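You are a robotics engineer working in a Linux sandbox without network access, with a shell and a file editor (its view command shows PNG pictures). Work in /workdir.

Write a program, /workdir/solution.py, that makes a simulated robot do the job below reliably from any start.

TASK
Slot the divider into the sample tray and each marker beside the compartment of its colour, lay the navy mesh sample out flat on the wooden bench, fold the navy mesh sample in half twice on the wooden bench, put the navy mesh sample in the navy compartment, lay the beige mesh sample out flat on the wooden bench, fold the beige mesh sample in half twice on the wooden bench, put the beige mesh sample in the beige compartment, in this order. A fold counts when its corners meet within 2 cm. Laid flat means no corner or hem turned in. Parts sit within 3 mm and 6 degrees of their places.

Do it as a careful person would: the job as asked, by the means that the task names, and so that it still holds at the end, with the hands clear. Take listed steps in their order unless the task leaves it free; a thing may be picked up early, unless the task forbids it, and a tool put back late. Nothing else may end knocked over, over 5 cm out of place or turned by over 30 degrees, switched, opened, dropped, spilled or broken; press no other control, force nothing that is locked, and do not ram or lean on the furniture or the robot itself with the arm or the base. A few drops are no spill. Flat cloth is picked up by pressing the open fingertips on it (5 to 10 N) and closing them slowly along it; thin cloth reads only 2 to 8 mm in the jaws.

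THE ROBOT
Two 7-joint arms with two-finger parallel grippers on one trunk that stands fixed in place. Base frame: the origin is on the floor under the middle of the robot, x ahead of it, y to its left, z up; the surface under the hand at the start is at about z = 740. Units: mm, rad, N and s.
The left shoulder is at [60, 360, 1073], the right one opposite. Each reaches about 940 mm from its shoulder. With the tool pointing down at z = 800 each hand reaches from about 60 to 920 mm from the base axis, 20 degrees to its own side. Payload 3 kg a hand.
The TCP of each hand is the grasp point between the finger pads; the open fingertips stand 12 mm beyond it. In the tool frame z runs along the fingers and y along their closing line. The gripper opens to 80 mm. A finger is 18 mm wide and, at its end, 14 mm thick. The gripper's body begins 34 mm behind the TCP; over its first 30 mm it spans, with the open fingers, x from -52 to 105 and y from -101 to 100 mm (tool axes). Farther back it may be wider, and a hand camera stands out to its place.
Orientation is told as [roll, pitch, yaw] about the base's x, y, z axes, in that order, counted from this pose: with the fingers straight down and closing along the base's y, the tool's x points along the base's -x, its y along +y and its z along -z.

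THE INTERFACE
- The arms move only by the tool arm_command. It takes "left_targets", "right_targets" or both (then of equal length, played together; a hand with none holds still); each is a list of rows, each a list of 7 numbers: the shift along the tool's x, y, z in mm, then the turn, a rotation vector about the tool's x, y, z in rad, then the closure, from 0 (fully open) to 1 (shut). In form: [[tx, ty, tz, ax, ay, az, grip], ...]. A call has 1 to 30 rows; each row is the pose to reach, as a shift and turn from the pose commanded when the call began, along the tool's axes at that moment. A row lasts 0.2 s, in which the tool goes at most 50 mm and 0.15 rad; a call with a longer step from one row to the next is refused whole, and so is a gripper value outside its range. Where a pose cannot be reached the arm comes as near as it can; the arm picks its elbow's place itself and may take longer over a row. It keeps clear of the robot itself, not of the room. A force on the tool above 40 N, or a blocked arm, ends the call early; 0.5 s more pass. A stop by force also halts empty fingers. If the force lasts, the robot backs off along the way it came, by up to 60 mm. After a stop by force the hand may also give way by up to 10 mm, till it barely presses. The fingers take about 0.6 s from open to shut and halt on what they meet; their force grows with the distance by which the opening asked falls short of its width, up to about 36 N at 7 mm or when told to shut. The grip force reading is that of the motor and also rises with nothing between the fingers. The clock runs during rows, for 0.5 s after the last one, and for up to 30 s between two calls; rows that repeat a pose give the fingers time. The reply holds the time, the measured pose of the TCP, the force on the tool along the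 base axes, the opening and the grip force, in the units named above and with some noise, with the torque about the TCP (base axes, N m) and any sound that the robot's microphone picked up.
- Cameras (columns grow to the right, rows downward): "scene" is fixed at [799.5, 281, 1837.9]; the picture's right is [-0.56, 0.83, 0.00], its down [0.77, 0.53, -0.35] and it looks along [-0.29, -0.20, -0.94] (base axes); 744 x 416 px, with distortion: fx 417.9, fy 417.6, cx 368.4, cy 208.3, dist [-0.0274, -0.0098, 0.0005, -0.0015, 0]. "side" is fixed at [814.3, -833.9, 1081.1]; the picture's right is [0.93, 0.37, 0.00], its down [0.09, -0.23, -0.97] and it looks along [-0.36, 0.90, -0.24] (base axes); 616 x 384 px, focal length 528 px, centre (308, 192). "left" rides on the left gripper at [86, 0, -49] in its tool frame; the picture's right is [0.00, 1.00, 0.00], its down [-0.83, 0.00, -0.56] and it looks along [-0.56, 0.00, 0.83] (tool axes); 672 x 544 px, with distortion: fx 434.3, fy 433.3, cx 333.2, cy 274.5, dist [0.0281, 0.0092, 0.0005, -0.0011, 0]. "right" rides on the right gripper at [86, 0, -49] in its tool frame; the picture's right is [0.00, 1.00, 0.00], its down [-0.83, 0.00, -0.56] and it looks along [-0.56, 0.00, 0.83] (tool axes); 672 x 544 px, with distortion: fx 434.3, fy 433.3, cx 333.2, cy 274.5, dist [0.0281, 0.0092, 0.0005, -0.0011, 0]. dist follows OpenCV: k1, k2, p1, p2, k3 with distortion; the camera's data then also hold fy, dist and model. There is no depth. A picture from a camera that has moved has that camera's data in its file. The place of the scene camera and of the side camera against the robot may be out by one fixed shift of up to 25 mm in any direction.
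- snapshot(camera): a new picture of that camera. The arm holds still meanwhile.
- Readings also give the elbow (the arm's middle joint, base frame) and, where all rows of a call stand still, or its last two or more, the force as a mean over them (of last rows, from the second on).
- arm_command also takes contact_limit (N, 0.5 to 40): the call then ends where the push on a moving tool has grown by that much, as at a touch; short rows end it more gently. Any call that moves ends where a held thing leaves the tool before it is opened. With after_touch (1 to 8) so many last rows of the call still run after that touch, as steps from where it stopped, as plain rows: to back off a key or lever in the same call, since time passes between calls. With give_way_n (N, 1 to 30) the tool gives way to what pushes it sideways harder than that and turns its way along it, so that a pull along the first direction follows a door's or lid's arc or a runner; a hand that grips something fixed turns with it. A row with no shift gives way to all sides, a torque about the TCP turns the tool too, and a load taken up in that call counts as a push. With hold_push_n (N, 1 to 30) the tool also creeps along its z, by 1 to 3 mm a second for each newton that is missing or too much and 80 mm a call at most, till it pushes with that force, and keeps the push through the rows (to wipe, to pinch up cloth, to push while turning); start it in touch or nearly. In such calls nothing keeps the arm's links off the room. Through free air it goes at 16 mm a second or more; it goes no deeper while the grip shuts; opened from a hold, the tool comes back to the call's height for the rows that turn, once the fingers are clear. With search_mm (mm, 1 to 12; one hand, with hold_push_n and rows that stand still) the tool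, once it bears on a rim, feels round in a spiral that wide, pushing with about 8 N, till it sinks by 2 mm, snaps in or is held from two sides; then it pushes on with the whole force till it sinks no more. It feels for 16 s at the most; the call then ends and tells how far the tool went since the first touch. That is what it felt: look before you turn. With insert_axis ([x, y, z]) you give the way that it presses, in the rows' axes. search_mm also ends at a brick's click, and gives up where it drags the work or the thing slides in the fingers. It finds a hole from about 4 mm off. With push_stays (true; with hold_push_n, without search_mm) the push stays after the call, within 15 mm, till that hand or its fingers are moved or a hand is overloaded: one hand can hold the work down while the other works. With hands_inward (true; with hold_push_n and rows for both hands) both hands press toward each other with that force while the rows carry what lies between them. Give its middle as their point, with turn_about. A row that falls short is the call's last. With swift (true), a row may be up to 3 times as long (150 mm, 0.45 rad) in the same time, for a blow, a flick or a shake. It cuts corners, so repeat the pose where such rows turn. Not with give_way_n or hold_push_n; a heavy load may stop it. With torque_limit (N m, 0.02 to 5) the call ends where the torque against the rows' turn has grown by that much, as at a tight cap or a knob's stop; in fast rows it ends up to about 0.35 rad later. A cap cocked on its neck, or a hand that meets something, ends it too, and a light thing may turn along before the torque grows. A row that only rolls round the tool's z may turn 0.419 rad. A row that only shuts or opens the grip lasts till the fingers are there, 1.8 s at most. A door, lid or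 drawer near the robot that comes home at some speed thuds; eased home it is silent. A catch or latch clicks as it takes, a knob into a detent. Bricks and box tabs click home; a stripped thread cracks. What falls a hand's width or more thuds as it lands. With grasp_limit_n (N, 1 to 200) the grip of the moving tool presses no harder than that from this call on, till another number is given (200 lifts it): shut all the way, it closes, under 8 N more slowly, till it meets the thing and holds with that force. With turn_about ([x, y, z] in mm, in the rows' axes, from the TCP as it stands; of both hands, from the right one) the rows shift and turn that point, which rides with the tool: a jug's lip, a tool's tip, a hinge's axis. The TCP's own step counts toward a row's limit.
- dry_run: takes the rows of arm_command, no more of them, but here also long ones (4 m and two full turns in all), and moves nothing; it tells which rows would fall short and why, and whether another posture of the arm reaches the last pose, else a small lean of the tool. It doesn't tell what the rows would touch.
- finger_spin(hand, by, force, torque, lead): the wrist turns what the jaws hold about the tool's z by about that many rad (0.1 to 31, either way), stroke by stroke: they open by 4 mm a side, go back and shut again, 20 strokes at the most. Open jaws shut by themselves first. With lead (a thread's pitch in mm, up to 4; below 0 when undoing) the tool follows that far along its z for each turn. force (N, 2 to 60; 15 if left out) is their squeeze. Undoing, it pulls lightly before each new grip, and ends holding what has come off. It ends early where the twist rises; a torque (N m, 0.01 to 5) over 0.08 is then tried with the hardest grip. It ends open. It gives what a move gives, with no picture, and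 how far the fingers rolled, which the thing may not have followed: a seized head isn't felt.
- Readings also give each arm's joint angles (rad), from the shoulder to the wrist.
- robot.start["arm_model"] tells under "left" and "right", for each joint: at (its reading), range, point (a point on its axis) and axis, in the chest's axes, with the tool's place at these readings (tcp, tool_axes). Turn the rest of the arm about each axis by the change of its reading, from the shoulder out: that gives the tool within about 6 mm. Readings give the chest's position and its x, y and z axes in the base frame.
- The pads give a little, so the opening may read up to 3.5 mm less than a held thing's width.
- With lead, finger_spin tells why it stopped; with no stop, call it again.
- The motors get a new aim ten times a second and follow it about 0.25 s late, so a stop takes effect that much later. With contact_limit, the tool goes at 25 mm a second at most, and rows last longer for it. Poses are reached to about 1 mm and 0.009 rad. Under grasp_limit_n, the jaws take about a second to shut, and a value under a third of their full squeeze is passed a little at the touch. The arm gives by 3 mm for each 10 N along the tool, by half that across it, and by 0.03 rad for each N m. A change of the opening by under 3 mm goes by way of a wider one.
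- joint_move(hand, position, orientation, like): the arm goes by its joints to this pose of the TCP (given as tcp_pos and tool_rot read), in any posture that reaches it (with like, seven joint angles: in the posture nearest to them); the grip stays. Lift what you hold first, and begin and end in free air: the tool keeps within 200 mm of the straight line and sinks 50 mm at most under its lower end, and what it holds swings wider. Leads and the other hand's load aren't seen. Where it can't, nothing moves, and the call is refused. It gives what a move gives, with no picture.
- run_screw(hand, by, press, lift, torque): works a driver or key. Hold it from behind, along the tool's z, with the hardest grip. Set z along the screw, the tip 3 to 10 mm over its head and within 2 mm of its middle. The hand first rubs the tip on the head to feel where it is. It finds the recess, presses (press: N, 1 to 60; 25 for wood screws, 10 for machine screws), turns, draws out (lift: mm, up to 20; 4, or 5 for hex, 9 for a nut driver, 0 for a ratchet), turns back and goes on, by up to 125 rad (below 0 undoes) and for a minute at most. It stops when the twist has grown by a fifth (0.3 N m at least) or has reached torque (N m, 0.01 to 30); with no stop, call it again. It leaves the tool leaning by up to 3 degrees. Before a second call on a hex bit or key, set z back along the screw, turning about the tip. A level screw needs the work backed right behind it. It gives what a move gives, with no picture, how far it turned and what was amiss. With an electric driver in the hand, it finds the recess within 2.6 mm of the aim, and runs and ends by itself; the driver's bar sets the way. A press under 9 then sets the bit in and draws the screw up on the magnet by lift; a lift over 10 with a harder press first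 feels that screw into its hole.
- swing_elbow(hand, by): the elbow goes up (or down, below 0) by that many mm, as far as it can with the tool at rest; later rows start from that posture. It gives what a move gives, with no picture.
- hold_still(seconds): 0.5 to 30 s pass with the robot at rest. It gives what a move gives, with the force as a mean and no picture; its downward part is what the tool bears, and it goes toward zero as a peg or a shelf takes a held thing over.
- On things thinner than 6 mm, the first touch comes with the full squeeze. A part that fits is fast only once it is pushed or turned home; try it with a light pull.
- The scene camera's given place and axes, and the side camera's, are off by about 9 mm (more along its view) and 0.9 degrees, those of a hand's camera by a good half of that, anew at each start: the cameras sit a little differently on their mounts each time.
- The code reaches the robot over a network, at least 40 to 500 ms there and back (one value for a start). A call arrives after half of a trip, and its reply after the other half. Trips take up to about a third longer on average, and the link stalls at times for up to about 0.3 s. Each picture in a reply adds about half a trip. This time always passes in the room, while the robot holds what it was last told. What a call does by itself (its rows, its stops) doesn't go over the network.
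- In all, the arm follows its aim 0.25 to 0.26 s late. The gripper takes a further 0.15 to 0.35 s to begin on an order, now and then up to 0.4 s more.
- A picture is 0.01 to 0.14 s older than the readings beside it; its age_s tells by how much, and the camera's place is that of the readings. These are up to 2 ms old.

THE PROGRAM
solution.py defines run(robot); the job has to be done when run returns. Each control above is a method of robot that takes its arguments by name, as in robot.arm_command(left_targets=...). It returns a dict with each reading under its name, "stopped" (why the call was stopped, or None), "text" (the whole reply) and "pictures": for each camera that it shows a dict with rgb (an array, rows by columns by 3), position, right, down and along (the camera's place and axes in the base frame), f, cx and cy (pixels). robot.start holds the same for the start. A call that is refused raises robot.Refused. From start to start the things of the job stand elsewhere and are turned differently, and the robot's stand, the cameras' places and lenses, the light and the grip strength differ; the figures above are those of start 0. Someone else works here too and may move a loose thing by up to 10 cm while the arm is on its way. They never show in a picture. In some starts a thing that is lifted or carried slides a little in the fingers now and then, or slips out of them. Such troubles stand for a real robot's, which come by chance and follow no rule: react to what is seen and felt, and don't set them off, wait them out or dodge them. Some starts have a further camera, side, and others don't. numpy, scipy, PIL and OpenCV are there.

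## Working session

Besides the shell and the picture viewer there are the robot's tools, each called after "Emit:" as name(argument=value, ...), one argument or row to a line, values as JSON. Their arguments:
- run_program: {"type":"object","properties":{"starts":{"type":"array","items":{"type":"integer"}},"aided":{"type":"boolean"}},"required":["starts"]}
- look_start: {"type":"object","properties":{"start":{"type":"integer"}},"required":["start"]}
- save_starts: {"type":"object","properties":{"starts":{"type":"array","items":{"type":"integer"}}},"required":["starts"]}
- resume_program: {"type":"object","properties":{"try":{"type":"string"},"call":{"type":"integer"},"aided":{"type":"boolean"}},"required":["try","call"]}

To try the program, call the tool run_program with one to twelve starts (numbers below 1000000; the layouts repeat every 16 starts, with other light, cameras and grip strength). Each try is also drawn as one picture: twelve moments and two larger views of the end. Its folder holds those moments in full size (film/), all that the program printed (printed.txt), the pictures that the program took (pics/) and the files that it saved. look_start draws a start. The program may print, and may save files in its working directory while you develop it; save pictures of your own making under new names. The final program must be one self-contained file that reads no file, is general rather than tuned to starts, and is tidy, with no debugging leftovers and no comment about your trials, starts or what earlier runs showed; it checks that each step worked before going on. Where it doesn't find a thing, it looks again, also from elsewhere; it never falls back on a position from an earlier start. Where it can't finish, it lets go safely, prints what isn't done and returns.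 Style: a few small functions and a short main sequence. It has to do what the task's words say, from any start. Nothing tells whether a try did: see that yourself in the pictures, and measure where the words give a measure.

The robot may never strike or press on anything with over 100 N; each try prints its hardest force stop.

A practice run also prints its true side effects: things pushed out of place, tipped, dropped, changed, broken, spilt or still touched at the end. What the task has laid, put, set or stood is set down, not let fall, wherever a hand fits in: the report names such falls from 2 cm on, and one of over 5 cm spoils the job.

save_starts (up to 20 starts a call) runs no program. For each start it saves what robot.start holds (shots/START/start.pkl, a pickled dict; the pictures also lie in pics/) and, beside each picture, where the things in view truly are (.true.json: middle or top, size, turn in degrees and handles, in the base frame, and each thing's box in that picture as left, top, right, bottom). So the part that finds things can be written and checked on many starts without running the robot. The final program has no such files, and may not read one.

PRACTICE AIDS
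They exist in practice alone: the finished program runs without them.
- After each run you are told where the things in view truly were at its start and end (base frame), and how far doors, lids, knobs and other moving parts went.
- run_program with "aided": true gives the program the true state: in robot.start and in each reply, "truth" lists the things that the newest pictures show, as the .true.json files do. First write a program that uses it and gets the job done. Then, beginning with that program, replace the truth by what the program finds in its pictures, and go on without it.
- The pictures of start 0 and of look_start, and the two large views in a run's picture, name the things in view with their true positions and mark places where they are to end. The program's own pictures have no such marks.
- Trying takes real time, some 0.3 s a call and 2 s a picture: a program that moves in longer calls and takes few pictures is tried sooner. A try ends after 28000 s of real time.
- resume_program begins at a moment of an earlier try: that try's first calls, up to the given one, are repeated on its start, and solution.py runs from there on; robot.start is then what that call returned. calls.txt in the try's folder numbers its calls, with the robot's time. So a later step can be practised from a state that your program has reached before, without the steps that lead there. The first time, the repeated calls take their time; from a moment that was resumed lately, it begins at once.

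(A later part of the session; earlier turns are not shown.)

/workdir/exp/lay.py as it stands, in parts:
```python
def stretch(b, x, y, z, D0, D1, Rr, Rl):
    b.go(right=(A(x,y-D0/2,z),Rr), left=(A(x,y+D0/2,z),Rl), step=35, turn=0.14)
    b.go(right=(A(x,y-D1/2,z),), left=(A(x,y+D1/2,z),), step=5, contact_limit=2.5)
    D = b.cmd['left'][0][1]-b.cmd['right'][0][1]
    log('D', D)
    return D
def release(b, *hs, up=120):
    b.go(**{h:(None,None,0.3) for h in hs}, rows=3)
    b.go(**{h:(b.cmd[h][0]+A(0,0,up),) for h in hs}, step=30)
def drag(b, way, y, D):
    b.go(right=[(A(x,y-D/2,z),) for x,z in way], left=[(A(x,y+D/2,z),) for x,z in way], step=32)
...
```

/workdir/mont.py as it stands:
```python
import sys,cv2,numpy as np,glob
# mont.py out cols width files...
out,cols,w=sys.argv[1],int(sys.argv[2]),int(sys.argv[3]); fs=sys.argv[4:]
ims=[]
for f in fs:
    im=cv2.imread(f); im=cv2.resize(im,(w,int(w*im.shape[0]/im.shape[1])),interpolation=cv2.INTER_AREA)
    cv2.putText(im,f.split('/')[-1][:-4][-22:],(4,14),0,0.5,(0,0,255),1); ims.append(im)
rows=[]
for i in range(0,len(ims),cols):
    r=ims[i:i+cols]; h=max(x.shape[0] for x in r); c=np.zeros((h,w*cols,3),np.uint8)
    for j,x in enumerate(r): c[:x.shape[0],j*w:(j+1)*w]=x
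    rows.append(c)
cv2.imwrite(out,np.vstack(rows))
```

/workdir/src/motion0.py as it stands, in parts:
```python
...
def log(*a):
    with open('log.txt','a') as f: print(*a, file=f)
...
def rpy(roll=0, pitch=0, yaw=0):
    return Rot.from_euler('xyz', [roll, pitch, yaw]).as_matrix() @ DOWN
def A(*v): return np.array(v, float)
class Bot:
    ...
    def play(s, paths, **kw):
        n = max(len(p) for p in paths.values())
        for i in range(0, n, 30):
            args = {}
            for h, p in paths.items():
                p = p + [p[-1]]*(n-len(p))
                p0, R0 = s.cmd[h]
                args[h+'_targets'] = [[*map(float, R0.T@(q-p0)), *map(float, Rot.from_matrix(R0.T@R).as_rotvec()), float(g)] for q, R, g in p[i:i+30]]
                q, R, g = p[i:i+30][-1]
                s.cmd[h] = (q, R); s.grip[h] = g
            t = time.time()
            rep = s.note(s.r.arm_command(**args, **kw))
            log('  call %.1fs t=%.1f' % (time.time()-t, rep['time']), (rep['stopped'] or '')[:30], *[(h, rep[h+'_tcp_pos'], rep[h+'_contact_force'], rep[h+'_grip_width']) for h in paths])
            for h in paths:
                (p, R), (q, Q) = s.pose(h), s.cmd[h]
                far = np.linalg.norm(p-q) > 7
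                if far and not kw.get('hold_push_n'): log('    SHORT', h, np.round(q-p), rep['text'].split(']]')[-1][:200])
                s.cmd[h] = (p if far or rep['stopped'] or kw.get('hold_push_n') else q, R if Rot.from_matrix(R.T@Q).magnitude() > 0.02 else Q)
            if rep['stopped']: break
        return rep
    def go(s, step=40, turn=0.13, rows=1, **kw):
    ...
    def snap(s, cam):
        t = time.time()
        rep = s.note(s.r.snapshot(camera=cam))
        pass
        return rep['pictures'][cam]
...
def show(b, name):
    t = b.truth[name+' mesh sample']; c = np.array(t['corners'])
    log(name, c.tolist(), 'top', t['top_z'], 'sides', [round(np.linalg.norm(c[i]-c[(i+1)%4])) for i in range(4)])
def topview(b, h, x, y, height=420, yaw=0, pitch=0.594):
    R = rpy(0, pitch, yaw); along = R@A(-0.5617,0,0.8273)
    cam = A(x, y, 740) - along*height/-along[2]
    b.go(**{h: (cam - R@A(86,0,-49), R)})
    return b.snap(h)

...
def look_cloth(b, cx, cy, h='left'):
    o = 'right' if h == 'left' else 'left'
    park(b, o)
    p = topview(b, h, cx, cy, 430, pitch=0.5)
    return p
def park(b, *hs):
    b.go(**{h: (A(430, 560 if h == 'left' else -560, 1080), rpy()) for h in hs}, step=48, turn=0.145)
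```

Emit:
run_program(
  starts=[9,5,12,15],
  aided=true,
)

```text
start 9: the program ran to its end; ended at 49 s after 15 calls; force stops 0; side effects: none; picture: runs/008_start9/film.png
truly, at the start (base frame, mm): tray divider middle [820.0, -66.0, 767.0], turned -92.0 degrees; navy marker middle [777.0, -88.0, 770.0], turned -153.0 degrees; beige marker middle [731.0, -18.0, 768.0], turned -178.0 degrees; navy mesh sample middle [456.0, 307.0, 756.0]; wooden bench top [723.0, -260.0, 740.0], turned -90.0 degrees; navy compartment top [503.0, -369.0, 746.0], turned -90.0 degrees; beige mesh sample middle [757.0, 314.0, 756.0]; beige compartment top [703.0, -369.0, 746.0], turned -90.0 degrees; sample tray middle [603.0, -400.0, 755.0], turned -90.0 degrees; divider rest middle [790.0, -65.0, 749.0], turned -92.0 degrees
truly, at the end (base frame, mm): tray divider middle [820.0, -66.0, 767.0], turned -92.0 degrees; navy marker middle [777.0, -88.0, 770.0], turned -153.0 degrees; beige marker middle [731.0, -18.0, 768.0], turned -178.0 degrees; navy mesh sample middle [610.0, 12.0, 747.0]; wooden bench top [723.0, -260.0, 740.0], turned -90.0 degrees; navy compartment top [503.0, -369.0, 746.0], turned -90.0 degrees; beige mesh sample middle [757.0, 314.0, 756.0]; beige compartment top [703.0, -369.0, 746.0], turned -90.0 degrees; sample tray middle [603.0, -400.0, 755.0], turned -90.0 degrees; divider rest middle [790.0, -65.0, 749.0], turned -92.0 degrees

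start 5: the program ran to its end; ended at 45 s after 15 calls; force stops 0; side effects: none; picture: runs/008_start5/film.png
truly, at the start (base frame, mm): tray divider middle [758.0, -1.0, 767.0], turned -94.0 degrees; navy marker middle [673.0, -82.0, 770.0], turned -8.0 degrees; beige marker middle [709.0, 122.0, 770.0], turned -82.0 degrees; navy mesh sample middle [406.0, 356.0, 756.0]; wooden bench top [673.0, -210.0, 740.0], turned -90.0 degrees; navy compartment top [453.0, -319.0, 746.0], turned -90.0 degrees; beige mesh sample middle [724.0, 351.0, 756.0]; beige compartment top [653.0, -319.0, 746.0], turned -90.0 degrees; sample tray middle [553.0, -350.0, 755.0], turned -90.0 degrees; divider rest middle [728.0, 1.0, 749.0], turned -94.0 degrees
truly, at the end (base frame, mm): tray divider middle [758.0, -1.0, 767.0], turned -94.0 degrees; navy marker middle [673.0, -82.0, 770.0], turned -8.0 degrees; beige marker middle [709.0, 122.0, 770.0], turned -82.0 degrees; navy mesh sample middle [561.0, 53.0, 745.0]; wooden bench top [673.0, -210.0, 740.0], turned -90.0 degrees; navy compartment top [453.0, -319.0, 746.0], turned -90.0 degrees; beige mesh sample middle [724.0, 351.0, 756.0]; beige compartment top [653.0, -319.0, 746.0], turned -90.0 degrees; sample tray middle [553.0, -350.0, 755.0], turned -90.0 degrees; divider rest middle [728.0, 1.0, 749.0], turned -94.0 degrees

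start 12: the program ran to its end; ended at 49 s after 18 calls; force stops 0; side effects: none; picture: runs/008_start12/film.png
truly, at the start (base frame, mm): tray divider middle [865.0, -23.0, 767.0], turned -94.0 degrees; navy marker middle [814.0, -89.0, 770.0], turned 162.0 degrees; beige marker middle [769.0, 72.0, 765.0], turned 142.0 degrees; navy mesh sample middle [506.0, 357.0, 756.0]; wooden bench top [773.0, -210.0, 740.0], turned -90.0 degrees; navy compartment top [553.0, -319.0, 746.0], turned -90.0 degrees; beige mesh sample middle [851.0, 387.0, 756.0]; beige compartment top [753.0, -319.0, 746.0], turned -90.0 degrees; sample tray middle [653.0, -350.0, 755.0], turned -90.0 degrees; divider rest middle [835.0, -21.0, 749.0], turned -94.0 degrees
truly, at the end (base frame, mm): tray divider middle [865.0, -23.0, 767.0], turned -94.0 degrees; navy marker middle [814.0, -89.0, 770.0], turned 162.0 degrees; beige marker middle [769.0, 72.0, 765.0], turned 142.0 degrees; navy mesh sample middle [480.0, 296.0, 758.0]; wooden bench top [773.0, -210.0, 740.0], turned -90.0 degrees; navy compartment top [553.0, -319.0, 746.0], turned -90.0 degrees; beige mesh sample middle [623.0, 109.0, 747.0]; beige compartment top [753.0, -319.0, 746.0], turned -90.0 degrees; sample tray middle [653.0, -350.0, 755.0], turned -90.0 degrees; divider rest middle [835.0, -21.0, 749.0], turned -94.0 degrees

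start 15: the program ran to its end; ended at 58 s after 18 calls; force stops 0; side effects: sample navy is still touched; picture: runs/008_start15/film.png
truly, at the start (base frame, mm): tray divider middle [821.0, -83.0, 767.0], turned -101.0 degrees; navy marker middle [765.0, -91.0, 770.0], turned 102.0 degrees; beige marker middle [747.0, 95.0, 761.0], turned -148.0 degrees; navy mesh sample middle [456.0, 307.0, 756.0]; wooden bench top [723.0, -260.0, 740.0], turned -90.0 degrees; navy compartment top [503.0, -369.0, 746.0], turned -90.0 degrees; beige mesh sample middle [791.0, 328.0, 756.0]; beige compartment top [703.0, -369.0, 746.0], turned -90.0 degrees; sample tray middle [603.0, -400.0, 755.0], turned -90.0 degrees; divider rest middle [792.0, -77.0, 749.0], turned -101.0 degrees
truly, at the end (base frame, mm): tray divider middle [821.0, -83.0, 767.0], turned -101.0 degrees; navy marker middle [765.0, -91.0, 770.0], turned 102.0 degrees; beige marker middle [747.0, 95.0, 761.0], turned -148.0 degrees; navy mesh sample middle [452.0, -589.0, 875.0]; wooden bench top [723.0, -260.0, 740.0], turned -90.0 degrees; navy compartment top [503.0, -369.0, 746.0], turned -90.0 degrees; beige mesh sample middle [538.0, 74.0, 745.0]; beige compartment top [703.0, -369.0, 746.0], turned -90.0 degrees; sample tray middle [603.0, -400.0, 755.0], turned -90.0 degrees; divider rest middle [792.0, -77.0, 749.0], turned -101.0 degrees
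```

```bash
cd /workdir; grep -E "stopped|SHORT|^D|navy|beige" runs/008*/log.txt | cut -c10-250; python3 mont.py v/a.png 3 500 $(for r in $(ls -dv runs/008*); do ls $r/pics/*.png | grep -v 000_; done)
```

```text
start12/log.txt:    SHORT right [-10.  57. -13.] 
start12/log.txt:    SHORT right [ -10.   87. -111.] 
start12/log.txt:    SHORT right [ -10.   87. -156.] 
start12/log.txt:beige [[468.0, -83.0, 753.0], [736.0, 7.0, 743.0], [801.0, 258.0, 742.0], [516.0, 287.0, 742.0]] top 778.0 sides [283, 259, 286, 373]
start15/log.txt:beige [[372.0, 229.0, 742.0], [429.0, -139.0, 743.0], [691.0, -34.0, 756.0], [665.0, 276.0, 742.0]] top 771.0 sides [372, 283, 311, 297]
start5/log.txt:  call 19.0s t=24.0 stopped in row 10 (left hand): ('left', [387.6, 183.1, 1128.2], [0.0, -2.7, -0.9], 7.3) ('right', [388.4, -143.2, 1127.3], [-0.6, 3.4, 0.8], 4.3)
start5/log.txt:    SHORT left [ 0. 62.  2.] 
start5/log.txt:stopped in row 10 (left hand): the force on the tool changed by as much as was asked; the commanded pose now lies on the row's line, as far along as the tool got
start5/log.txt:    SHORT right [ -0. -62.   3.] 
start5/log.txt:stopped in row 10 (left hand): the force on the tool changed by as much as was asked; the commanded pose now lies on the row's line, as far along as the tool got
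start5/log.txt:D 326.29999999999995
start5/log.txt:navy [[394.0, -75.0, 743.0], [603.0, -174.0, 758.0], [651.0, 226.0, 757.0], [525.0, 277.0, 744.0]] top 765.0 sides [232, 403, 137, 376]
start9/log.txt:  call 10.8s t=24.1 stopped in row 8 (right hand): ('left', [438.0, 126.0, 1127.7], [-0.4, -1.3, 0.0], 7.3) ('right', [437.8, -183.2, 1127.2], [-0.2, 2.2, -0.2], 4.9)
start9/log.txt:    SHORT left [ 0. 69.  2.] 
start9/log.txt:stopped in row 8 (right hand): the force on the tool changed by as much as was asked; the commanded pose now lies on the row's line, as far along as the tool got
start9/log.txt:    SHORT right [  0. -72.   3.] 
start9/log.txt:stopped in row 8 (right hand): the force on the tool changed by as much as was asked; the commanded pose now lies on the row's line, as far along as the tool got
start9/log.txt:D 309.2
start9/log.txt:navy [[440.0, -102.0, 746.0], [660.0, -215.0, 769.0], [698.0, 183.0, 755.0], [601.0, 238.0, 745.0]] top 776.0 sides [248, 400, 112, 376]
```

View /workdir/v/a.png

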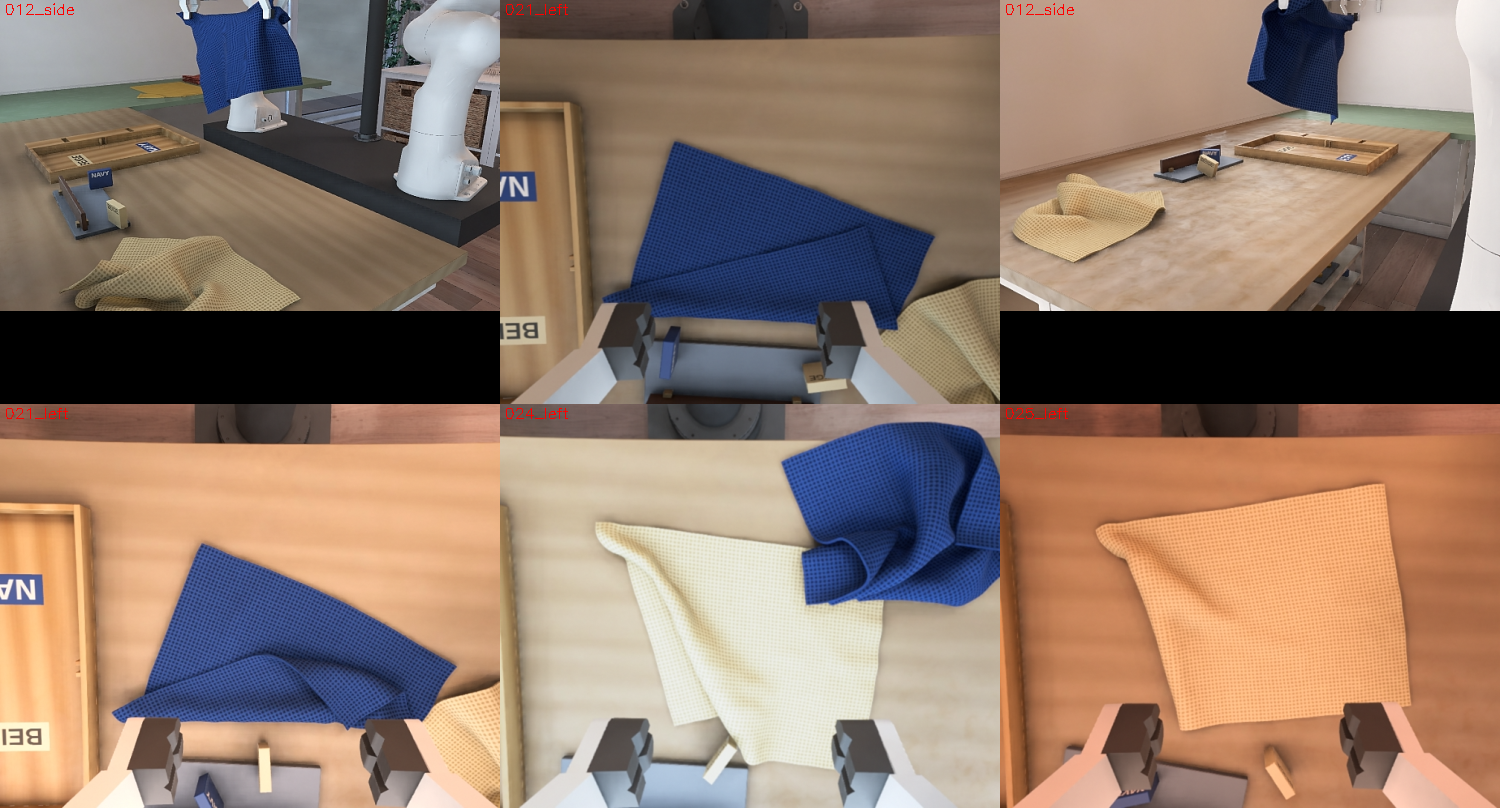

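```bash
cd /workdir
cat >> exp/lay.py <<'EOF'
def rect(b, name):
    c = np.array(b.truth[name+' mesh sample']['corners'])
    m = c.mean(0); o = {}
    for p in c: o[('f' if p[0]>m[0] else 'n')+('l' if p[1]>m[1] else 'r')] = p
    return o
def unit(v):
    v = np.array(v, float); v[2] = 0
    return v/np.linalg.norm(v)
def pinch2(b, spec, push=6, rows=14, z=742, shut=1.0):
    b.go(**{h: (A(p[0], p[1], z+70), R, 1-w/80) for h, (p, R, w) in spec.items()}, step=45, turn=0.145)
    b.go(**{h: (A(p[0], p[1], z+15),) for h, (p, R, w) in spec.items()}, step=20)
    b.go(**{h: (None,) for h in spec}, rows=3, hold_push_n=push)
    return b.go(**{h: (None, None, shut) for h in spec}, rows=rows, hold_push_n=push)
EOF
cat > exp/e6.py <<'EOF'
def run(robot):
    b = Bot(robot); t0=time.time()
    edge, wall = 268, -195
    r, l = A(394,-75,742), A(525,277,742)
    e = unit(l-r); n = A(e[1],-e[0],0); yaw = np.arctan2(n[1],n[0])
    R = rpy(0,0,yaw)
    b.go(left=(A(500,300,950),R), right=(A(420,-100,950),R), turn=0.145)
    pinch2(b, {'right': (r+e*40+n*16, R, 50), 'left': (l-e*40+n*16, R, 50)}, shut=0.985)
    b.snap('left')
    ym = 30
    b.go(**{h:(b.cmd[h][0]+A(60,0,150),) for h in ('left','right')})
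    D = stretch(b, edge+330, ym, 1090, 230, 330, rpy(), rpy())
    b.snap('side')
    drag(b, [(edge+380,1060),(edge+340,1020),(edge+180,870),(edge+45,765)], ym, D-4)
    b.snap('side'); b.snap('left')
    b.go(left=(b.cmd['left'][0]*A(1,1,0)+A(0,0,759),), right=(b.cmd['right'][0]*A(1,1,0)+A(0,0,759),))
    release(b,'left','right')
    look_cloth(b, edge+190, ym); show(b,'navy')
    log(time.time()-t0)
EOF
cat src/motion0.py exp/lay.py exp/e6.py > solution.py; tail -3 runs/008_start5/calls.txt
```

```text
13 41.1 s arm_command
14 44.4 s arm_command
15 44.5 s snapshot
```

Emit:
resume_program(
  try="runs/008_start5",
  call=15,
  aided=true,
)

```text
start 5: the program ran to its end; ended at 82 s after 19 calls; force stops 0; side effects: none; picture: runs/009_start5/film.png
truly, at the start (base frame, mm): tray divider middle [758.0, -1.0, 767.0], turned -94.0 degrees; navy marker middle [673.0, -82.0, 770.0], turned -8.0 degrees; beige marker middle [709.0, 122.0, 770.0], turned -82.0 degrees; navy mesh sample middle [406.0, 356.0, 756.0]; wooden bench top [673.0, -210.0, 740.0], turned -90.0 degrees; navy compartment top [453.0, -319.0, 746.0], turned -90.0 degrees; beige mesh sample middle [724.0, 351.0, 756.0]; beige compartment top [653.0, -319.0, 746.0], turned -90.0 degrees; sample tray middle [553.0, -350.0, 755.0], turned -90.0 degrees; divider rest middle [728.0, 1.0, 749.0], turned -94.0 degrees
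truly, at the end (base frame, mm): tray divider middle [758.0, -1.0, 767.0], turned -94.0 degrees; navy marker middle [665.0, -81.0, 769.0], turned -6.0 degrees; beige marker middle [709.0, 122.0, 770.0], turned -82.0 degrees; navy mesh sample middle [432.0, 21.0, 742.0]; wooden bench top [673.0, -210.0, 740.0], turned -90.0 degrees; navy compartment top [453.0, -319.0, 746.0], turned -90.0 degrees; beige mesh sample middle [724.0, 351.0, 756.0]; beige compartment top [653.0, -319.0, 746.0], turned -90.0 degrees; sample tray middle [553.0, -350.0, 755.0], turned -90.0 degrees; divider rest middle [728.0, 1.0, 749.0], turned -94.0 degrees
```

```bash
cd /workdir; r=$(ls -d runs/* | tail -1); echo $r; cut -c1-200 $r/log.txt; ls $r/pics/*.png;  python3 mont.py v/a.png 3 500 $(ls $r/pics/*.png | tail -5)
```

```text
runs/009_start5
  call 3.0s t=46.3  ('left', [500.1, 301.6, 950.4], [0.0, -0.7, 0.1], 55.7) ('right', [418.9, -102.7, 950.3], [-0.3, 0.4, -0.4], 56.5)
  call 2.6s t=48.7  ('left', [526.9, 235.1, 812.3], [0.1, 0.4, 0.1], 49.6) ('right', [422.7, -45.9, 812.9], [0.0, -0.5, 0.2], 50.6)
  call 1.4s t=50.0  ('left', [526.0, 236.1, 757.5], [-0.3, -0.2, -0.1], 49.6) ('right', [421.1, -45.3, 756.7], [0.1, 1.0, 1.1], 50.6)
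  call 2.4s t=51.2  ('left', [527.0, 235.5, 755.4], [-0.6, 0.4, 4.8], 49.6) ('right', [421.6, -45.6, 755.3], [-1.8, -1.9, 8.7], 50.6)
  call 18.5s t=60.1  ('left', [525.2, 229.3, 755.4], [-6.7, -13.6, 4.7], 6.1) ('right', [424.0, -39.7, 755.7], [5.3, 12.3, 6.6], 4.3)
  call 7.3s t=62.0  ('left', [583.9, 228.4, 901.5], [-5.6, -14.9, -0.7], 6.1) ('right', [483.2, -40.6, 903.6], [5.8, 14.2, -0.9], 4.3)
  call 12.2s t=65.0  ('left', [599.4, 151.1, 1087.6], [-0.1, -0.4, -0.6], 4.0) ('right', [596.8, -91.9, 1084.3], [-0.3, 0.5, 0.7], 4.3)
    SHORT right [1. 7. 6.] 
  call 6.4s t=66.8 stopped in row 6 (right hand): ('left', [599.1, 169.4, 1087.5], [-0.6, -2.4, -0.4], 4.0) ('right', [597.1, -105.9, 1087.3], [0.1, 2.4, -0.5], 4.1)
    SHORT left [-1. 26.  2.] 
stopped in row 6 (right hand): the force on the tool changed by as much as was asked; the commanded pose now lies on the row's line, as far along as the tool got
    SHORT right [  1. -29.   3.] 
stopped in row 6 (right hand): the force on the tool changed by as much as was asked; the commanded pose now lies on the row's line, as far along as the tool got
D 275.3
  call 19.3s t=71.1  ('left', [312.8, 166.0, 764.3], [1.1, 0.9, -0.7], 4.0) ('right', [311.9, -105.4, 766.2], [0.1, 0.6, 0.9], 4.0)
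  call 4.0s t=72.4  ('left', [313.4, 166.4, 758.7], [1.1, -0.5, 0.1], 4.0) ('right', [311.4, -105.9, 760.3], [0.4, 0.3, 0.2], 4.0)
  call 11.2s t=75.2  ('left', [313.4, 166.4, 758.9], [-0.1, 0.3, -0.3], 56.1) ('right', [311.5, -106.0, 760.4], [0.5, -0.2, 0.2], 56.0)
  call 2.3s t=76.7  ('left', [313.6, 167.0, 878.7], [1.0, -0.6, -0.5], 56.1) ('right', [311.6, -107.7, 879.4], [0.2, 1.0, 0.4], 56.0)
  call 4.1s t=79.6  ('right', [429.7, -560.2, 1081.3], [-0.1, -0.1, 0.3], 56.0)
  call 4.0s t=82.0  ('left', [468.3, 30.2, 1085.7], [0.3, -0.4, -0.6], 56.1)
navy [[284.0, 206.0, 745.0], [287.0, -162.0, 742.0], [578.0, -170.0, 742.0], [575.0, 207.0, 747.0]] top 750.0 sides [368, 291, 377, 291]
108.22718048095703
runs/009_start5/pics/022_left.png
runs/009_start5/pics/030_left.png
runs/009_start5/pics/035_side.png
runs/009_start5/pics/037_side.png
runs/009_start5/pics/038_left.png
runs/009_start5/pics/046_left.png
```

View /workdir/v/a.png

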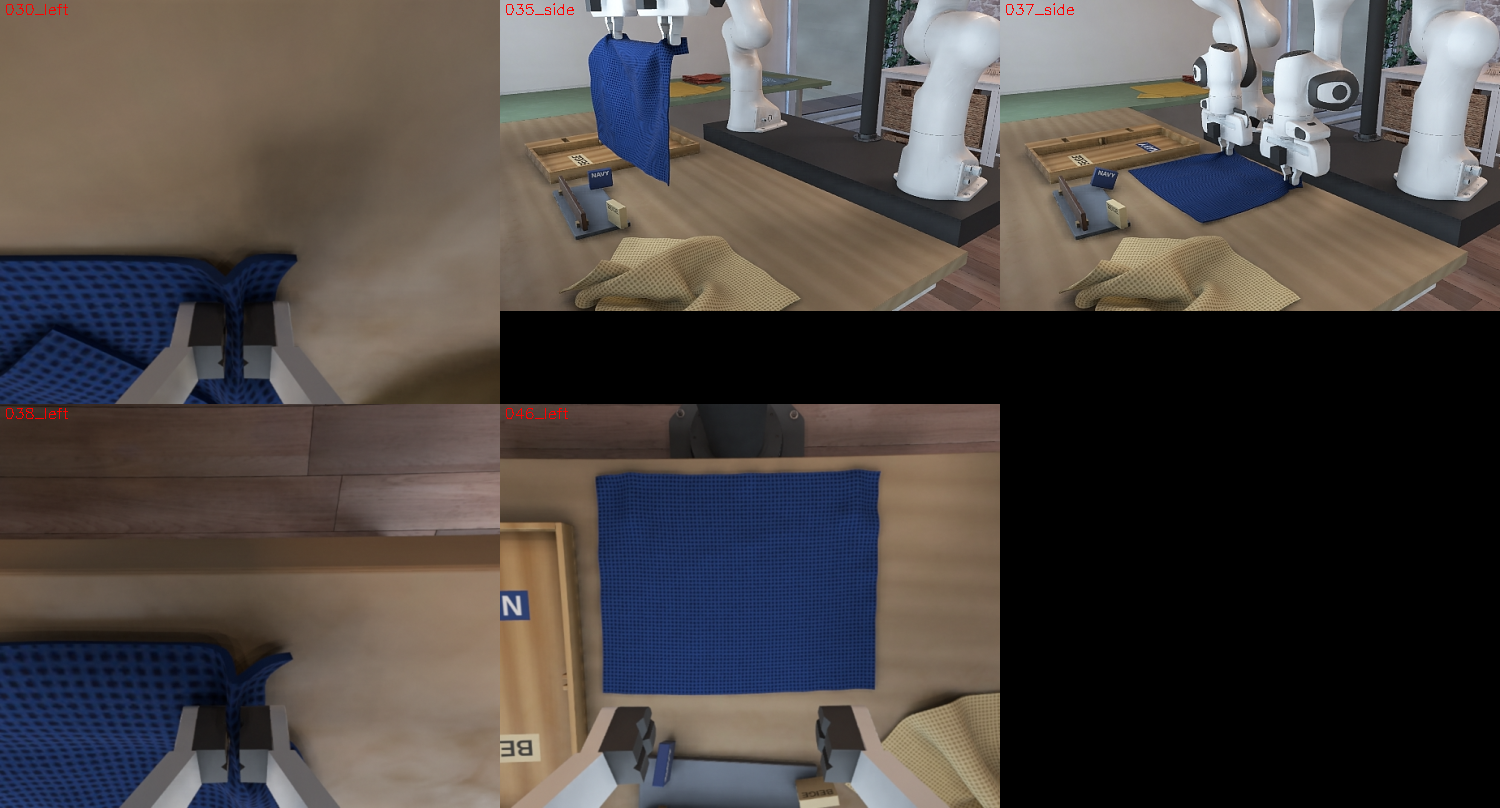

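```bash
cd /workdir
tail -2 runs/009_start5/calls.txt; cat >> exp/lay.py <<'EOF'
def lean(R, axis, ang):
    return Rot.from_rotvec(np.array(axis)*ang).as_matrix()@R
def close_on(b, spec, shift=None, push=6, rows=14, z=742, shut=0.985):
    b.go(**{h: (A(p[0], p[1], z+60), R, 1-w/80) for h, (p, R, w) in spec.items()}, step=45, turn=0.145)
    b.go(**{h: (A(p[0], p[1], z+16),) for h, (p, R, w) in spec.items()}, step=20)
    b.go(**{h: (None,) for h in spec}, rows=3, hold_push_n=push)
    return b.go(**{h: (b.cmd[h][0]+(shift[h] if shift else 0), None, shut) for h in spec}, rows=rows, hold_push_n=push)
def fold1(b, th=50, off=22, hem=14, w=50, side=38, ztop=115, zend=770, pics=True):
    c = rect(b,'navy')
    b.go(left=(A(500,300,950),rpy(0,0,-np.pi/2)), right=(A(500,-250,950),rpy(0,0,np.pi/2)), turn=0.145, step=48)
    e = unit(c['fl']-c['fr']); n = A(e[1],-e[0],0); yaw = np.arctan2(n[1],n[0])
    R = rpy(0,0,yaw+np.pi)
    b.go(left=(A(520,220,900),rpy(0,0,-2.9)), right=(A(520,-180,900),rpy(0,0,2.9)), turn=0.145, step=48)
    close_on(b, {'right': (c['fr']+e*side-n*hem, R, w), 'left': (c['fl']-e*side-n*hem, R, w)}, shift={'right': e*(w/2-4), 'left': -e*(w/2-4)})
    W = np.dot(c['fl']-c['nl'], n)
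    path = {}
    for h in ('left','right'):
        p = b.cmd[h][0]; L = W-hem-off; path[h] = []
        for u in np.linspace(0,1,9)[1:]:
            a = np.pi*u
            q = p - n*L*(1-np.cos(a))/2 + A(0,0,ztop*np.sin(a)+(zend-p[2])*u)
            path[h].append((q, lean(R, e, -np.radians(th)*min(1,u*1.3))))
    b.go(**path, step=30)
    if pics: b.snap('side'); b.snap('left')
    b.go(left=(None,None,0.3), right=(None,None,0.3), rows=4)
    if pics: b.snap('left')
    b.go(**{h:[(b.cmd[h][0]-n*40+A(0,0,15),),(b.cmd[h][0]-n*50+A(0,0,120),R)] for h in path}, step=20)
    b.go(left=(A(400,300,1000),rpy(0,0,-np.pi/2)), right=(A(400,-350,1000),rpy(0,0,np.pi/2)), turn=0.145, step=48)
    m = sum(c.values())/4
    look_cloth(b, m[0], m[1]); b.snap('side'); show(b,'navy')
EOF
cat > exp/e7.py <<'EOF'
def run(robot):
    b = Bot(robot); t0=time.time()
    fold1(b)
    log(time.time()-t0)
EOF
cat src/motion0.py exp/lay.py exp/e7.py > solution.py
cat > last.sh <<'EOF'
#!/bin/bash
# last.sh npics cols width
r=$(ls -d /workdir/runs/* | tail -1); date; echo $r; grep -v "^stopped in" $r/log.txt | cut -c1-170 | tail -${4:-14}; python3 /workdir/mont.py /workdir/v/a.png $2 $3 $(ls $r/pics/*.png | tail -$1)
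EOF
chmod +x last.sh
```

```text
33 82.0 s arm_command
34 82.2 s snapshot
```

Emit:
resume_program(
  try="runs/009_start5",
  call=34,
  aided=true,
)

```text
start 5: the program ran to its end; ended at 121 s after 17 calls; force stops 0; side effects: none; picture: runs/010_start5/film.png
truly, at the start (base frame, mm): tray divider middle [758.0, -1.0, 767.0], turned -94.0 degrees; navy marker middle [673.0, -82.0, 770.0], turned -8.0 degrees; beige marker middle [709.0, 122.0, 770.0], turned -82.0 degrees; navy mesh sample middle [406.0, 356.0, 756.0]; wooden bench top [673.0, -210.0, 740.0], turned -90.0 degrees; navy compartment top [453.0, -319.0, 746.0], turned -90.0 degrees; beige mesh sample middle [724.0, 351.0, 756.0]; beige compartment top [653.0, -319.0, 746.0], turned -90.0 degrees; sample tray middle [553.0, -350.0, 755.0], turned -90.0 degrees; divider rest middle [728.0, 1.0, 749.0], turned -94.0 degrees
truly, at the end (base frame, mm): tray divider middle [758.0, -1.0, 767.0], turned -94.0 degrees; navy marker middle [665.0, -81.0, 769.0], turned -6.0 degrees; beige marker middle [709.0, 122.0, 770.0], turned -82.0 degrees; navy mesh sample middle [338.0, 24.0, 746.0]; wooden bench top [673.0, -210.0, 740.0], turned -90.0 degrees; navy compartment top [453.0, -319.0, 746.0], turned -90.0 degrees; beige mesh sample middle [724.0, 351.0, 756.0]; beige compartment top [653.0, -319.0, 746.0], turned -90.0 degrees; sample tray middle [553.0, -350.0, 755.0], turned -90.0 degrees
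```

```bash
cd /workdir; ./last.sh 5 3 500
```

```text
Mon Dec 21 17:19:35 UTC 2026
/workdir/runs/010_start5
  call 3.6s t=87.1  ('left', [562.2, 169.7, 758.1], [0.1, 0.3, 0.2], 50.2) ('right', [564.4, -134.5, 758.6], [-1.4, -0.5, 0.0], 50.0)
  call 5.3s t=88.4  ('left', [562.3, 169.6, 755.3], [-0.3, -1.3, 6.6], 50.2) ('right', [564.6, -134.8, 755.4], [-1.8, -0.8, 6.6], 50.0)
  call 16.7s t=91.8  ('left', [562.3, 149.1, 755.8], [0.2, 0.8, 3.6], 4.4) ('right', [564.8, -114.2, 755.3], [0.3, -0.9, 5.4], 4.0)
  call 26.7s t=96.5  ('left', [305.3, 146.5, 769.4], [1.3, -1.8, 6.3], 4.5) ('right', [308.8, -113.5, 767.9], [0.2, 0.8, 1.3], 4.0)
  call 63.1s t=109.6  ('left', [305.6, 146.1, 770.1], [-0.3, 0.5, 0.9], 55.2) ('right', [308.7, -113.7, 767.5], [-0.6, 0.0, 0.1], 56.0)
  call 17.8s t=114.0  ('left', [255.6, 148.0, 887.5], [-0.5, 1.4, 1.3], 55.2) ('right', [258.8, -113.2, 887.0], [0.8, 0.3, -0.1], 56.2)
  call 1.8s t=115.1  ('left', [275.5, 164.5, 900.9], [-0.4, 1.2, -0.1], 55.2) ('right', [283.5, -156.7, 907.0], [0.1, 0.2, -0.5], 56.2)
    SHORT left [124. 136.  99.] 
    SHORT right [ 116. -193.   93.] 
  call 6.8s t=119.7  ('right', [430.4, -559.2, 1081.1], [-0.2, 0.4, 0.3], 56.2)
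  call 2.4s t=120.6  ('left', [277.2, 163.5, 901.0], [-0.4, -0.4, 1.1], 55.2)
    SHORT left [ 165. -144.  185.] 
navy [[252.0, 202.0, 739.0], [247.0, -156.0, 742.0], [406.0, -166.0, 756.0], [406.0, 213.0, 756.0]] top 766.0 sides [358, 160, 379, 155]
168.39377880096436
```

View /workdir/v/a.png

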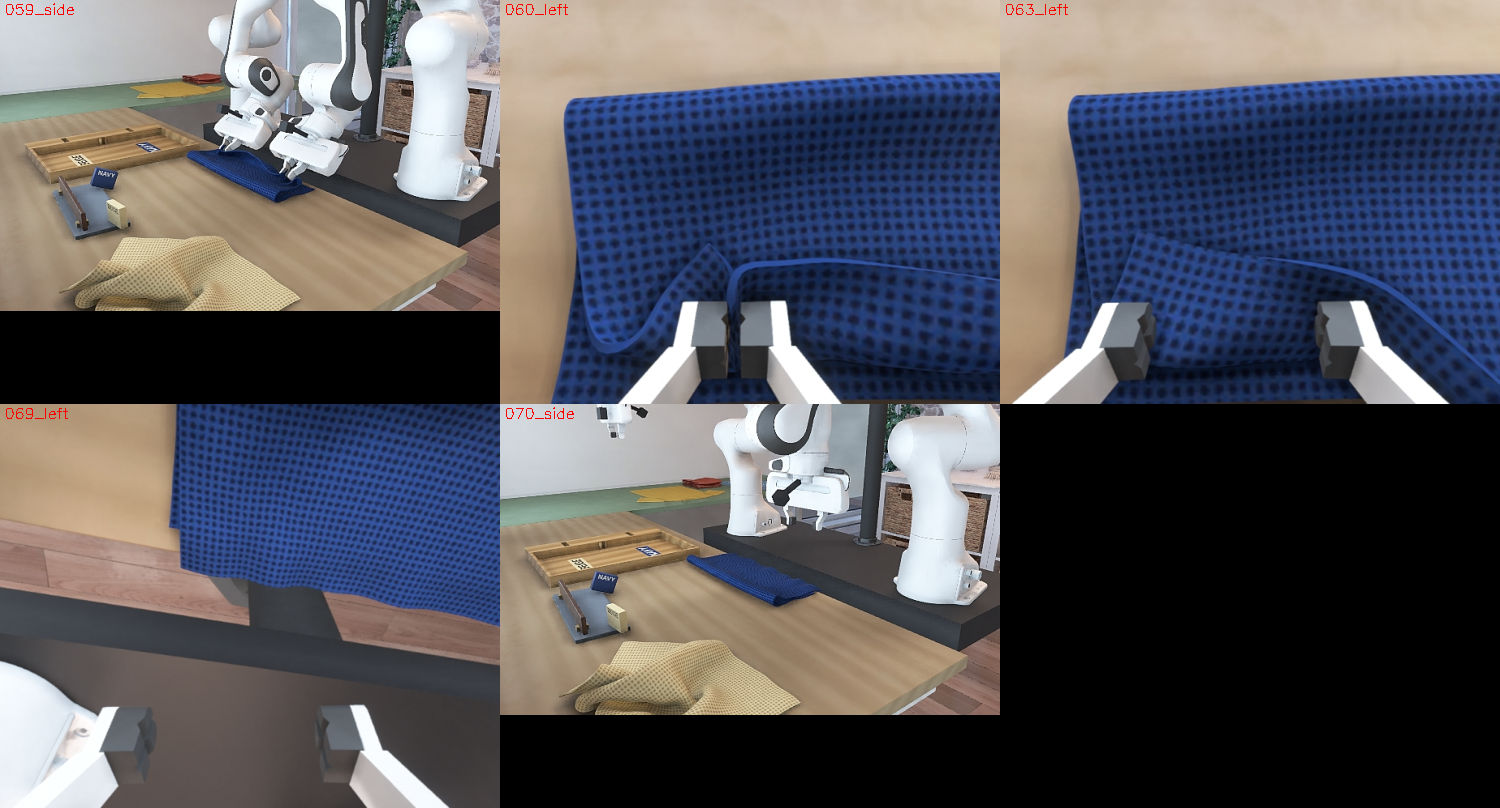

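```bash
cd /workdir
python3 - <<'EOF'
s=open('/workdir/src/motion0.py').read()
s=s.replace("rep['text'].split(']]')[-1][:200])","rep[h+'_joint angles'], rep[h+'_tool_rot'], rep['text'].split(']]')[-1][:200].replace('\\n',' '))").replace("if far and not kw.get('hold_push_n')","if far and not kw.get('hold_push_n') and not rep['stopped']")
open('/workdir/src/motion0.py','w').write(s)
EOF
cat >> exp/lay.py <<'EOF'
def arc(p, d, L, ztop, zend, R=None):
    return [(p + d*L*(1-np.cos(np.pi*u))/2 + A(0,0,ztop*np.sin(np.pi*u)+(zend-p[2])*u), R) for u in np.linspace(0,1,9)[1:]]
def fold1v(b, off=55, hem=14, w=50, side=38, ztop=105, zend=772, pics=True, name='navy'):
    c = rect(b,name)
    e = unit(c['fl']-c['fr']); n = A(e[1],-e[0],0); yaw = np.arctan2(n[1],n[0])
    R = rpy(0,0,yaw)
    b.go(left=(c['fl']+A(0,0,180),R), right=(c['fr']+A(0,0,180),R), turn=0.145, step=48)
    close_on(b, {'right': (c['fr']+e*side-n*hem, R, w), 'left': (c['fl']-e*side-n*hem, R, w)}, shift={'right': e*(w/2-6), 'left': -e*(w/2-6)})
    W = np.dot(c['fl']-c['nl'], n)
    b.go(**{h: arc(b.cmd[h][0], -n, W-hem-off, ztop, zend) for h in ('left','right')}, step=30)
    if pics: b.snap('side'); b.snap('left')
    b.go(left=(None,None,0.3), right=(None,None,0.3))
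    b.go(**{h:[(b.cmd[h][0]-n*20+A(0,0,40),),(b.cmd[h][0]-n*20+A(0,0,120),R)] for h in ('left','right')}, step=20)
    if pics: b.snap('left')
    m = sum(c.values())/4
    look_cloth(b, m[0], m[1]); show(b,name)
def fold2v(b, off=55, hem=16, w=64, ztop=140, zend=782, push=6, name='navy', bias=0):
    c = rect(b,name)
    e = unit(c['fl']-c['fr']); n = A(e[1],-e[0],0); yaw = np.arctan2(n[1],n[0])
    R = rpy(0,0,yaw+np.pi/2)
    park(b,'left')
    m = (c['fr']+c['nr'])/2+e*hem+n*bias
    b.go(right=(m+A(0,0,180),R), turn=0.145, step=48)
    close_on(b, {'right': (m, R, w)}, push=push, z=746); b.snap('right')
    L = np.linalg.norm(c['fl']-c['fr'])
    P = arc(b.cmd['right'][0], e, L-hem-off, ztop, zend)
    b.go(right=P[:3], step=30); b.snap('side')
    b.go(right=P[3:], step=30); b.snap('side')
    b.go(right=(None,None,0.1))
    p = b.cmd['right'][0]
    b.go(right=[(p+e*20+A(0,0,40),),(p+e*20+A(0,0,120),)], step=20)
    m = sum(c.values())/4
    park(b,'right'); topview(b,'left',m[0]+20,m[1]+90,280,pitch=0.4); b.snap('side'); show(b,name)
EOF
cat > exp/e7.py <<'EOF'
def run(robot):
    b = Bot(robot); t0=time.time()
    fold1v(b)
    fold2v(b)
    log(time.time()-t0)
EOF
cat src/motion0.py exp/lay.py exp/e7.py > solution.py
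```

```text
(no output)
```

Emit:
resume_program(
  try="runs/009_start5",
  call=34,
  aided=true,
)

```text
start 5: the program ran to its end; ended at 146 s after 31 calls; force stops 0; side effects: none; picture: runs/011_start5/film.png
truly, at the start (base frame, mm): tray divider middle [758.0, -1.0, 767.0], turned -94.0 degrees; navy marker middle [673.0, -82.0, 770.0], turned -8.0 degrees; beige marker middle [709.0, 122.0, 770.0], turned -82.0 degrees; navy mesh sample middle [406.0, 356.0, 756.0]; wooden bench top [673.0, -210.0, 740.0], turned -90.0 degrees; navy compartment top [453.0, -319.0, 746.0], turned -90.0 degrees; beige mesh sample middle [724.0, 351.0, 756.0]; beige compartment top [653.0, -319.0, 746.0], turned -90.0 degrees; sample tray middle [553.0, -350.0, 755.0], turned -90.0 degrees; divider rest middle [728.0, 1.0, 749.0], turned -94.0 degrees
truly, at the end (base frame, mm): tray divider middle [758.0, -1.0, 767.0], turned -94.0 degrees; navy marker middle [665.0, -81.0, 769.0], turned -6.0 degrees; beige marker middle [709.0, 122.0, 770.0], turned -82.0 degrees; navy mesh sample middle [339.0, 147.0, 754.0]; wooden bench top [673.0, -210.0, 740.0], turned -90.0 degrees; navy compartment top [453.0, -319.0, 746.0], turned -90.0 degrees; beige mesh sample middle [724.0, 351.0, 756.0]; beige compartment top [653.0, -319.0, 746.0], turned -90.0 degrees; sample tray middle [553.0, -350.0, 755.0], turned -90.0 degrees; divider rest middle [728.0, 1.0, 749.0], turned -94.0 degrees
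```

```bash
cd /workdir; ./last.sh 9 3 500 26
```

```text
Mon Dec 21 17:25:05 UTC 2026
/workdir/runs/011_start5
  call 4.6s t=80.3  ('left', [576.1, 206.8, 927.8], [-0.2, 0.6, 0.2], 56.3) ('right', [577.7, -173.0, 924.7], [0.1, -0.2, -0.5], 56.0)
  call 2.9s t=82.8  ('left', [562.9, 169.7, 801.3], [0.1, -0.4, -0.6], 50.2) ('right', [564.7, -133.8, 802.8], [-0.2, -0.7, 0.1], 50.1)
  call 3.8s t=84.1  ('left', [563.0, 169.4, 757.6], [-0.2, 0.8, -0.2], 50.2) ('right', [564.7, -134.5, 759.0], [-0.2, -0.5, 0.3], 50.1)
  call 5.3s t=85.3  ('left', [563.5, 169.2, 755.4], [-1.9, 0.7, 6.7], 50.2) ('right', [565.1, -134.4, 755.4], [-2.5, -1.3, 6.6], 50.1)
  call 16.4s t=88.8  ('left', [563.5, 151.4, 755.7], [-0.6, 1.0, 6.9], 4.8) ('right', [566.0, -115.2, 755.5], [-0.6, -1.3, 6.1], 4.9)
  call 19.6s t=92.7  ('left', [339.1, 150.1, 769.5], [0.1, 0.3, -0.3], 4.8) ('right', [341.7, -113.8, 769.6], [-0.9, 0.0, -0.5], 4.9)
  call 25.9s t=98.8  ('left', [339.2, 150.0, 769.4], [0.7, 0.0, -0.1], 55.4) ('right', [342.1, -114.1, 769.4], [-0.4, -0.7, 1.0], 56.4)
  call 10.3s t=100.8  ('left', [319.3, 150.3, 890.0], [-0.4, -0.4, 0.9], 55.4) ('right', [321.6, -114.5, 888.1], [-0.3, 0.6, -0.2], 56.4)
  call 3.6s t=103.9  ('right', [426.8, -559.4, 1077.4], [-0.4, -0.1, -0.1], 56.4)
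  call 3.3s t=106.3  ('left', [442.0, 18.1, 1083.3], [0.4, 0.6, -0.2], 55.4)
navy [[253.0, 206.0, 739.0], [251.0, -160.0, 744.0], [409.0, -166.0, 756.0], [408.0, 213.0, 755.0]] top 766.0 sides [366, 159, 379, 156]
  call 4.3s t=109.6  ('left', [428.0, 558.9, 1079.3], [0.5, -0.8, 0.6], 55.4)
  call 3.4s t=112.5  ('right', [328.4, -145.2, 927.1], [-0.4, -0.1, 0.1], 56.4)
  call 2.2s t=113.7  ('right', [328.0, -145.5, 802.8], [0.7, 1.2, 0.6], 64.3)
  call 2.6s t=115.0  ('right', [329.2, -146.4, 759.6], [1.2, 0.5, -0.4], 64.3)
  call 4.8s t=116.2  ('right', [329.2, -146.2, 758.1], [-0.1, -1.2, 5.3], 64.4)
  call 45.0s t=127.4  ('right', [329.6, -146.3, 758.2], [0.3, -0.1, 5.0], 8.7)
  call 10.2s t=129.7  ('right', [329.1, -52.4, 895.3], [-0.1, -1.0, -0.2], 8.4)
  call 14.2s t=132.9  ('right', [328.0, 162.0, 780.0], [-0.4, -0.7, 1.3], 8.4)
  call 6.9s t=134.7  ('right', [328.0, 161.6, 779.5], [0.1, -0.3, 0.0], 71.9)
  call 6.4s t=136.7  ('right', [327.8, 180.3, 900.3], [0.1, -0.4, -0.7], 71.9)
  call 6.3s t=141.5  ('right', [428.7, -559.7, 1077.5], [0.9, -0.1, 0.2], 71.9)
  call 4.7s t=145.3  ('left', [354.0, 111.5, 939.1], [0.0, 0.0, -0.3], 55.4)
navy [[254.0, 209.0, 757.0], [255.0, 71.0, 748.0], [417.0, 70.0, 744.0], [416.0, 209.0, 750.0]] top 799.0 sides [138, 162, 139, 162]
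224.2360508441925
```

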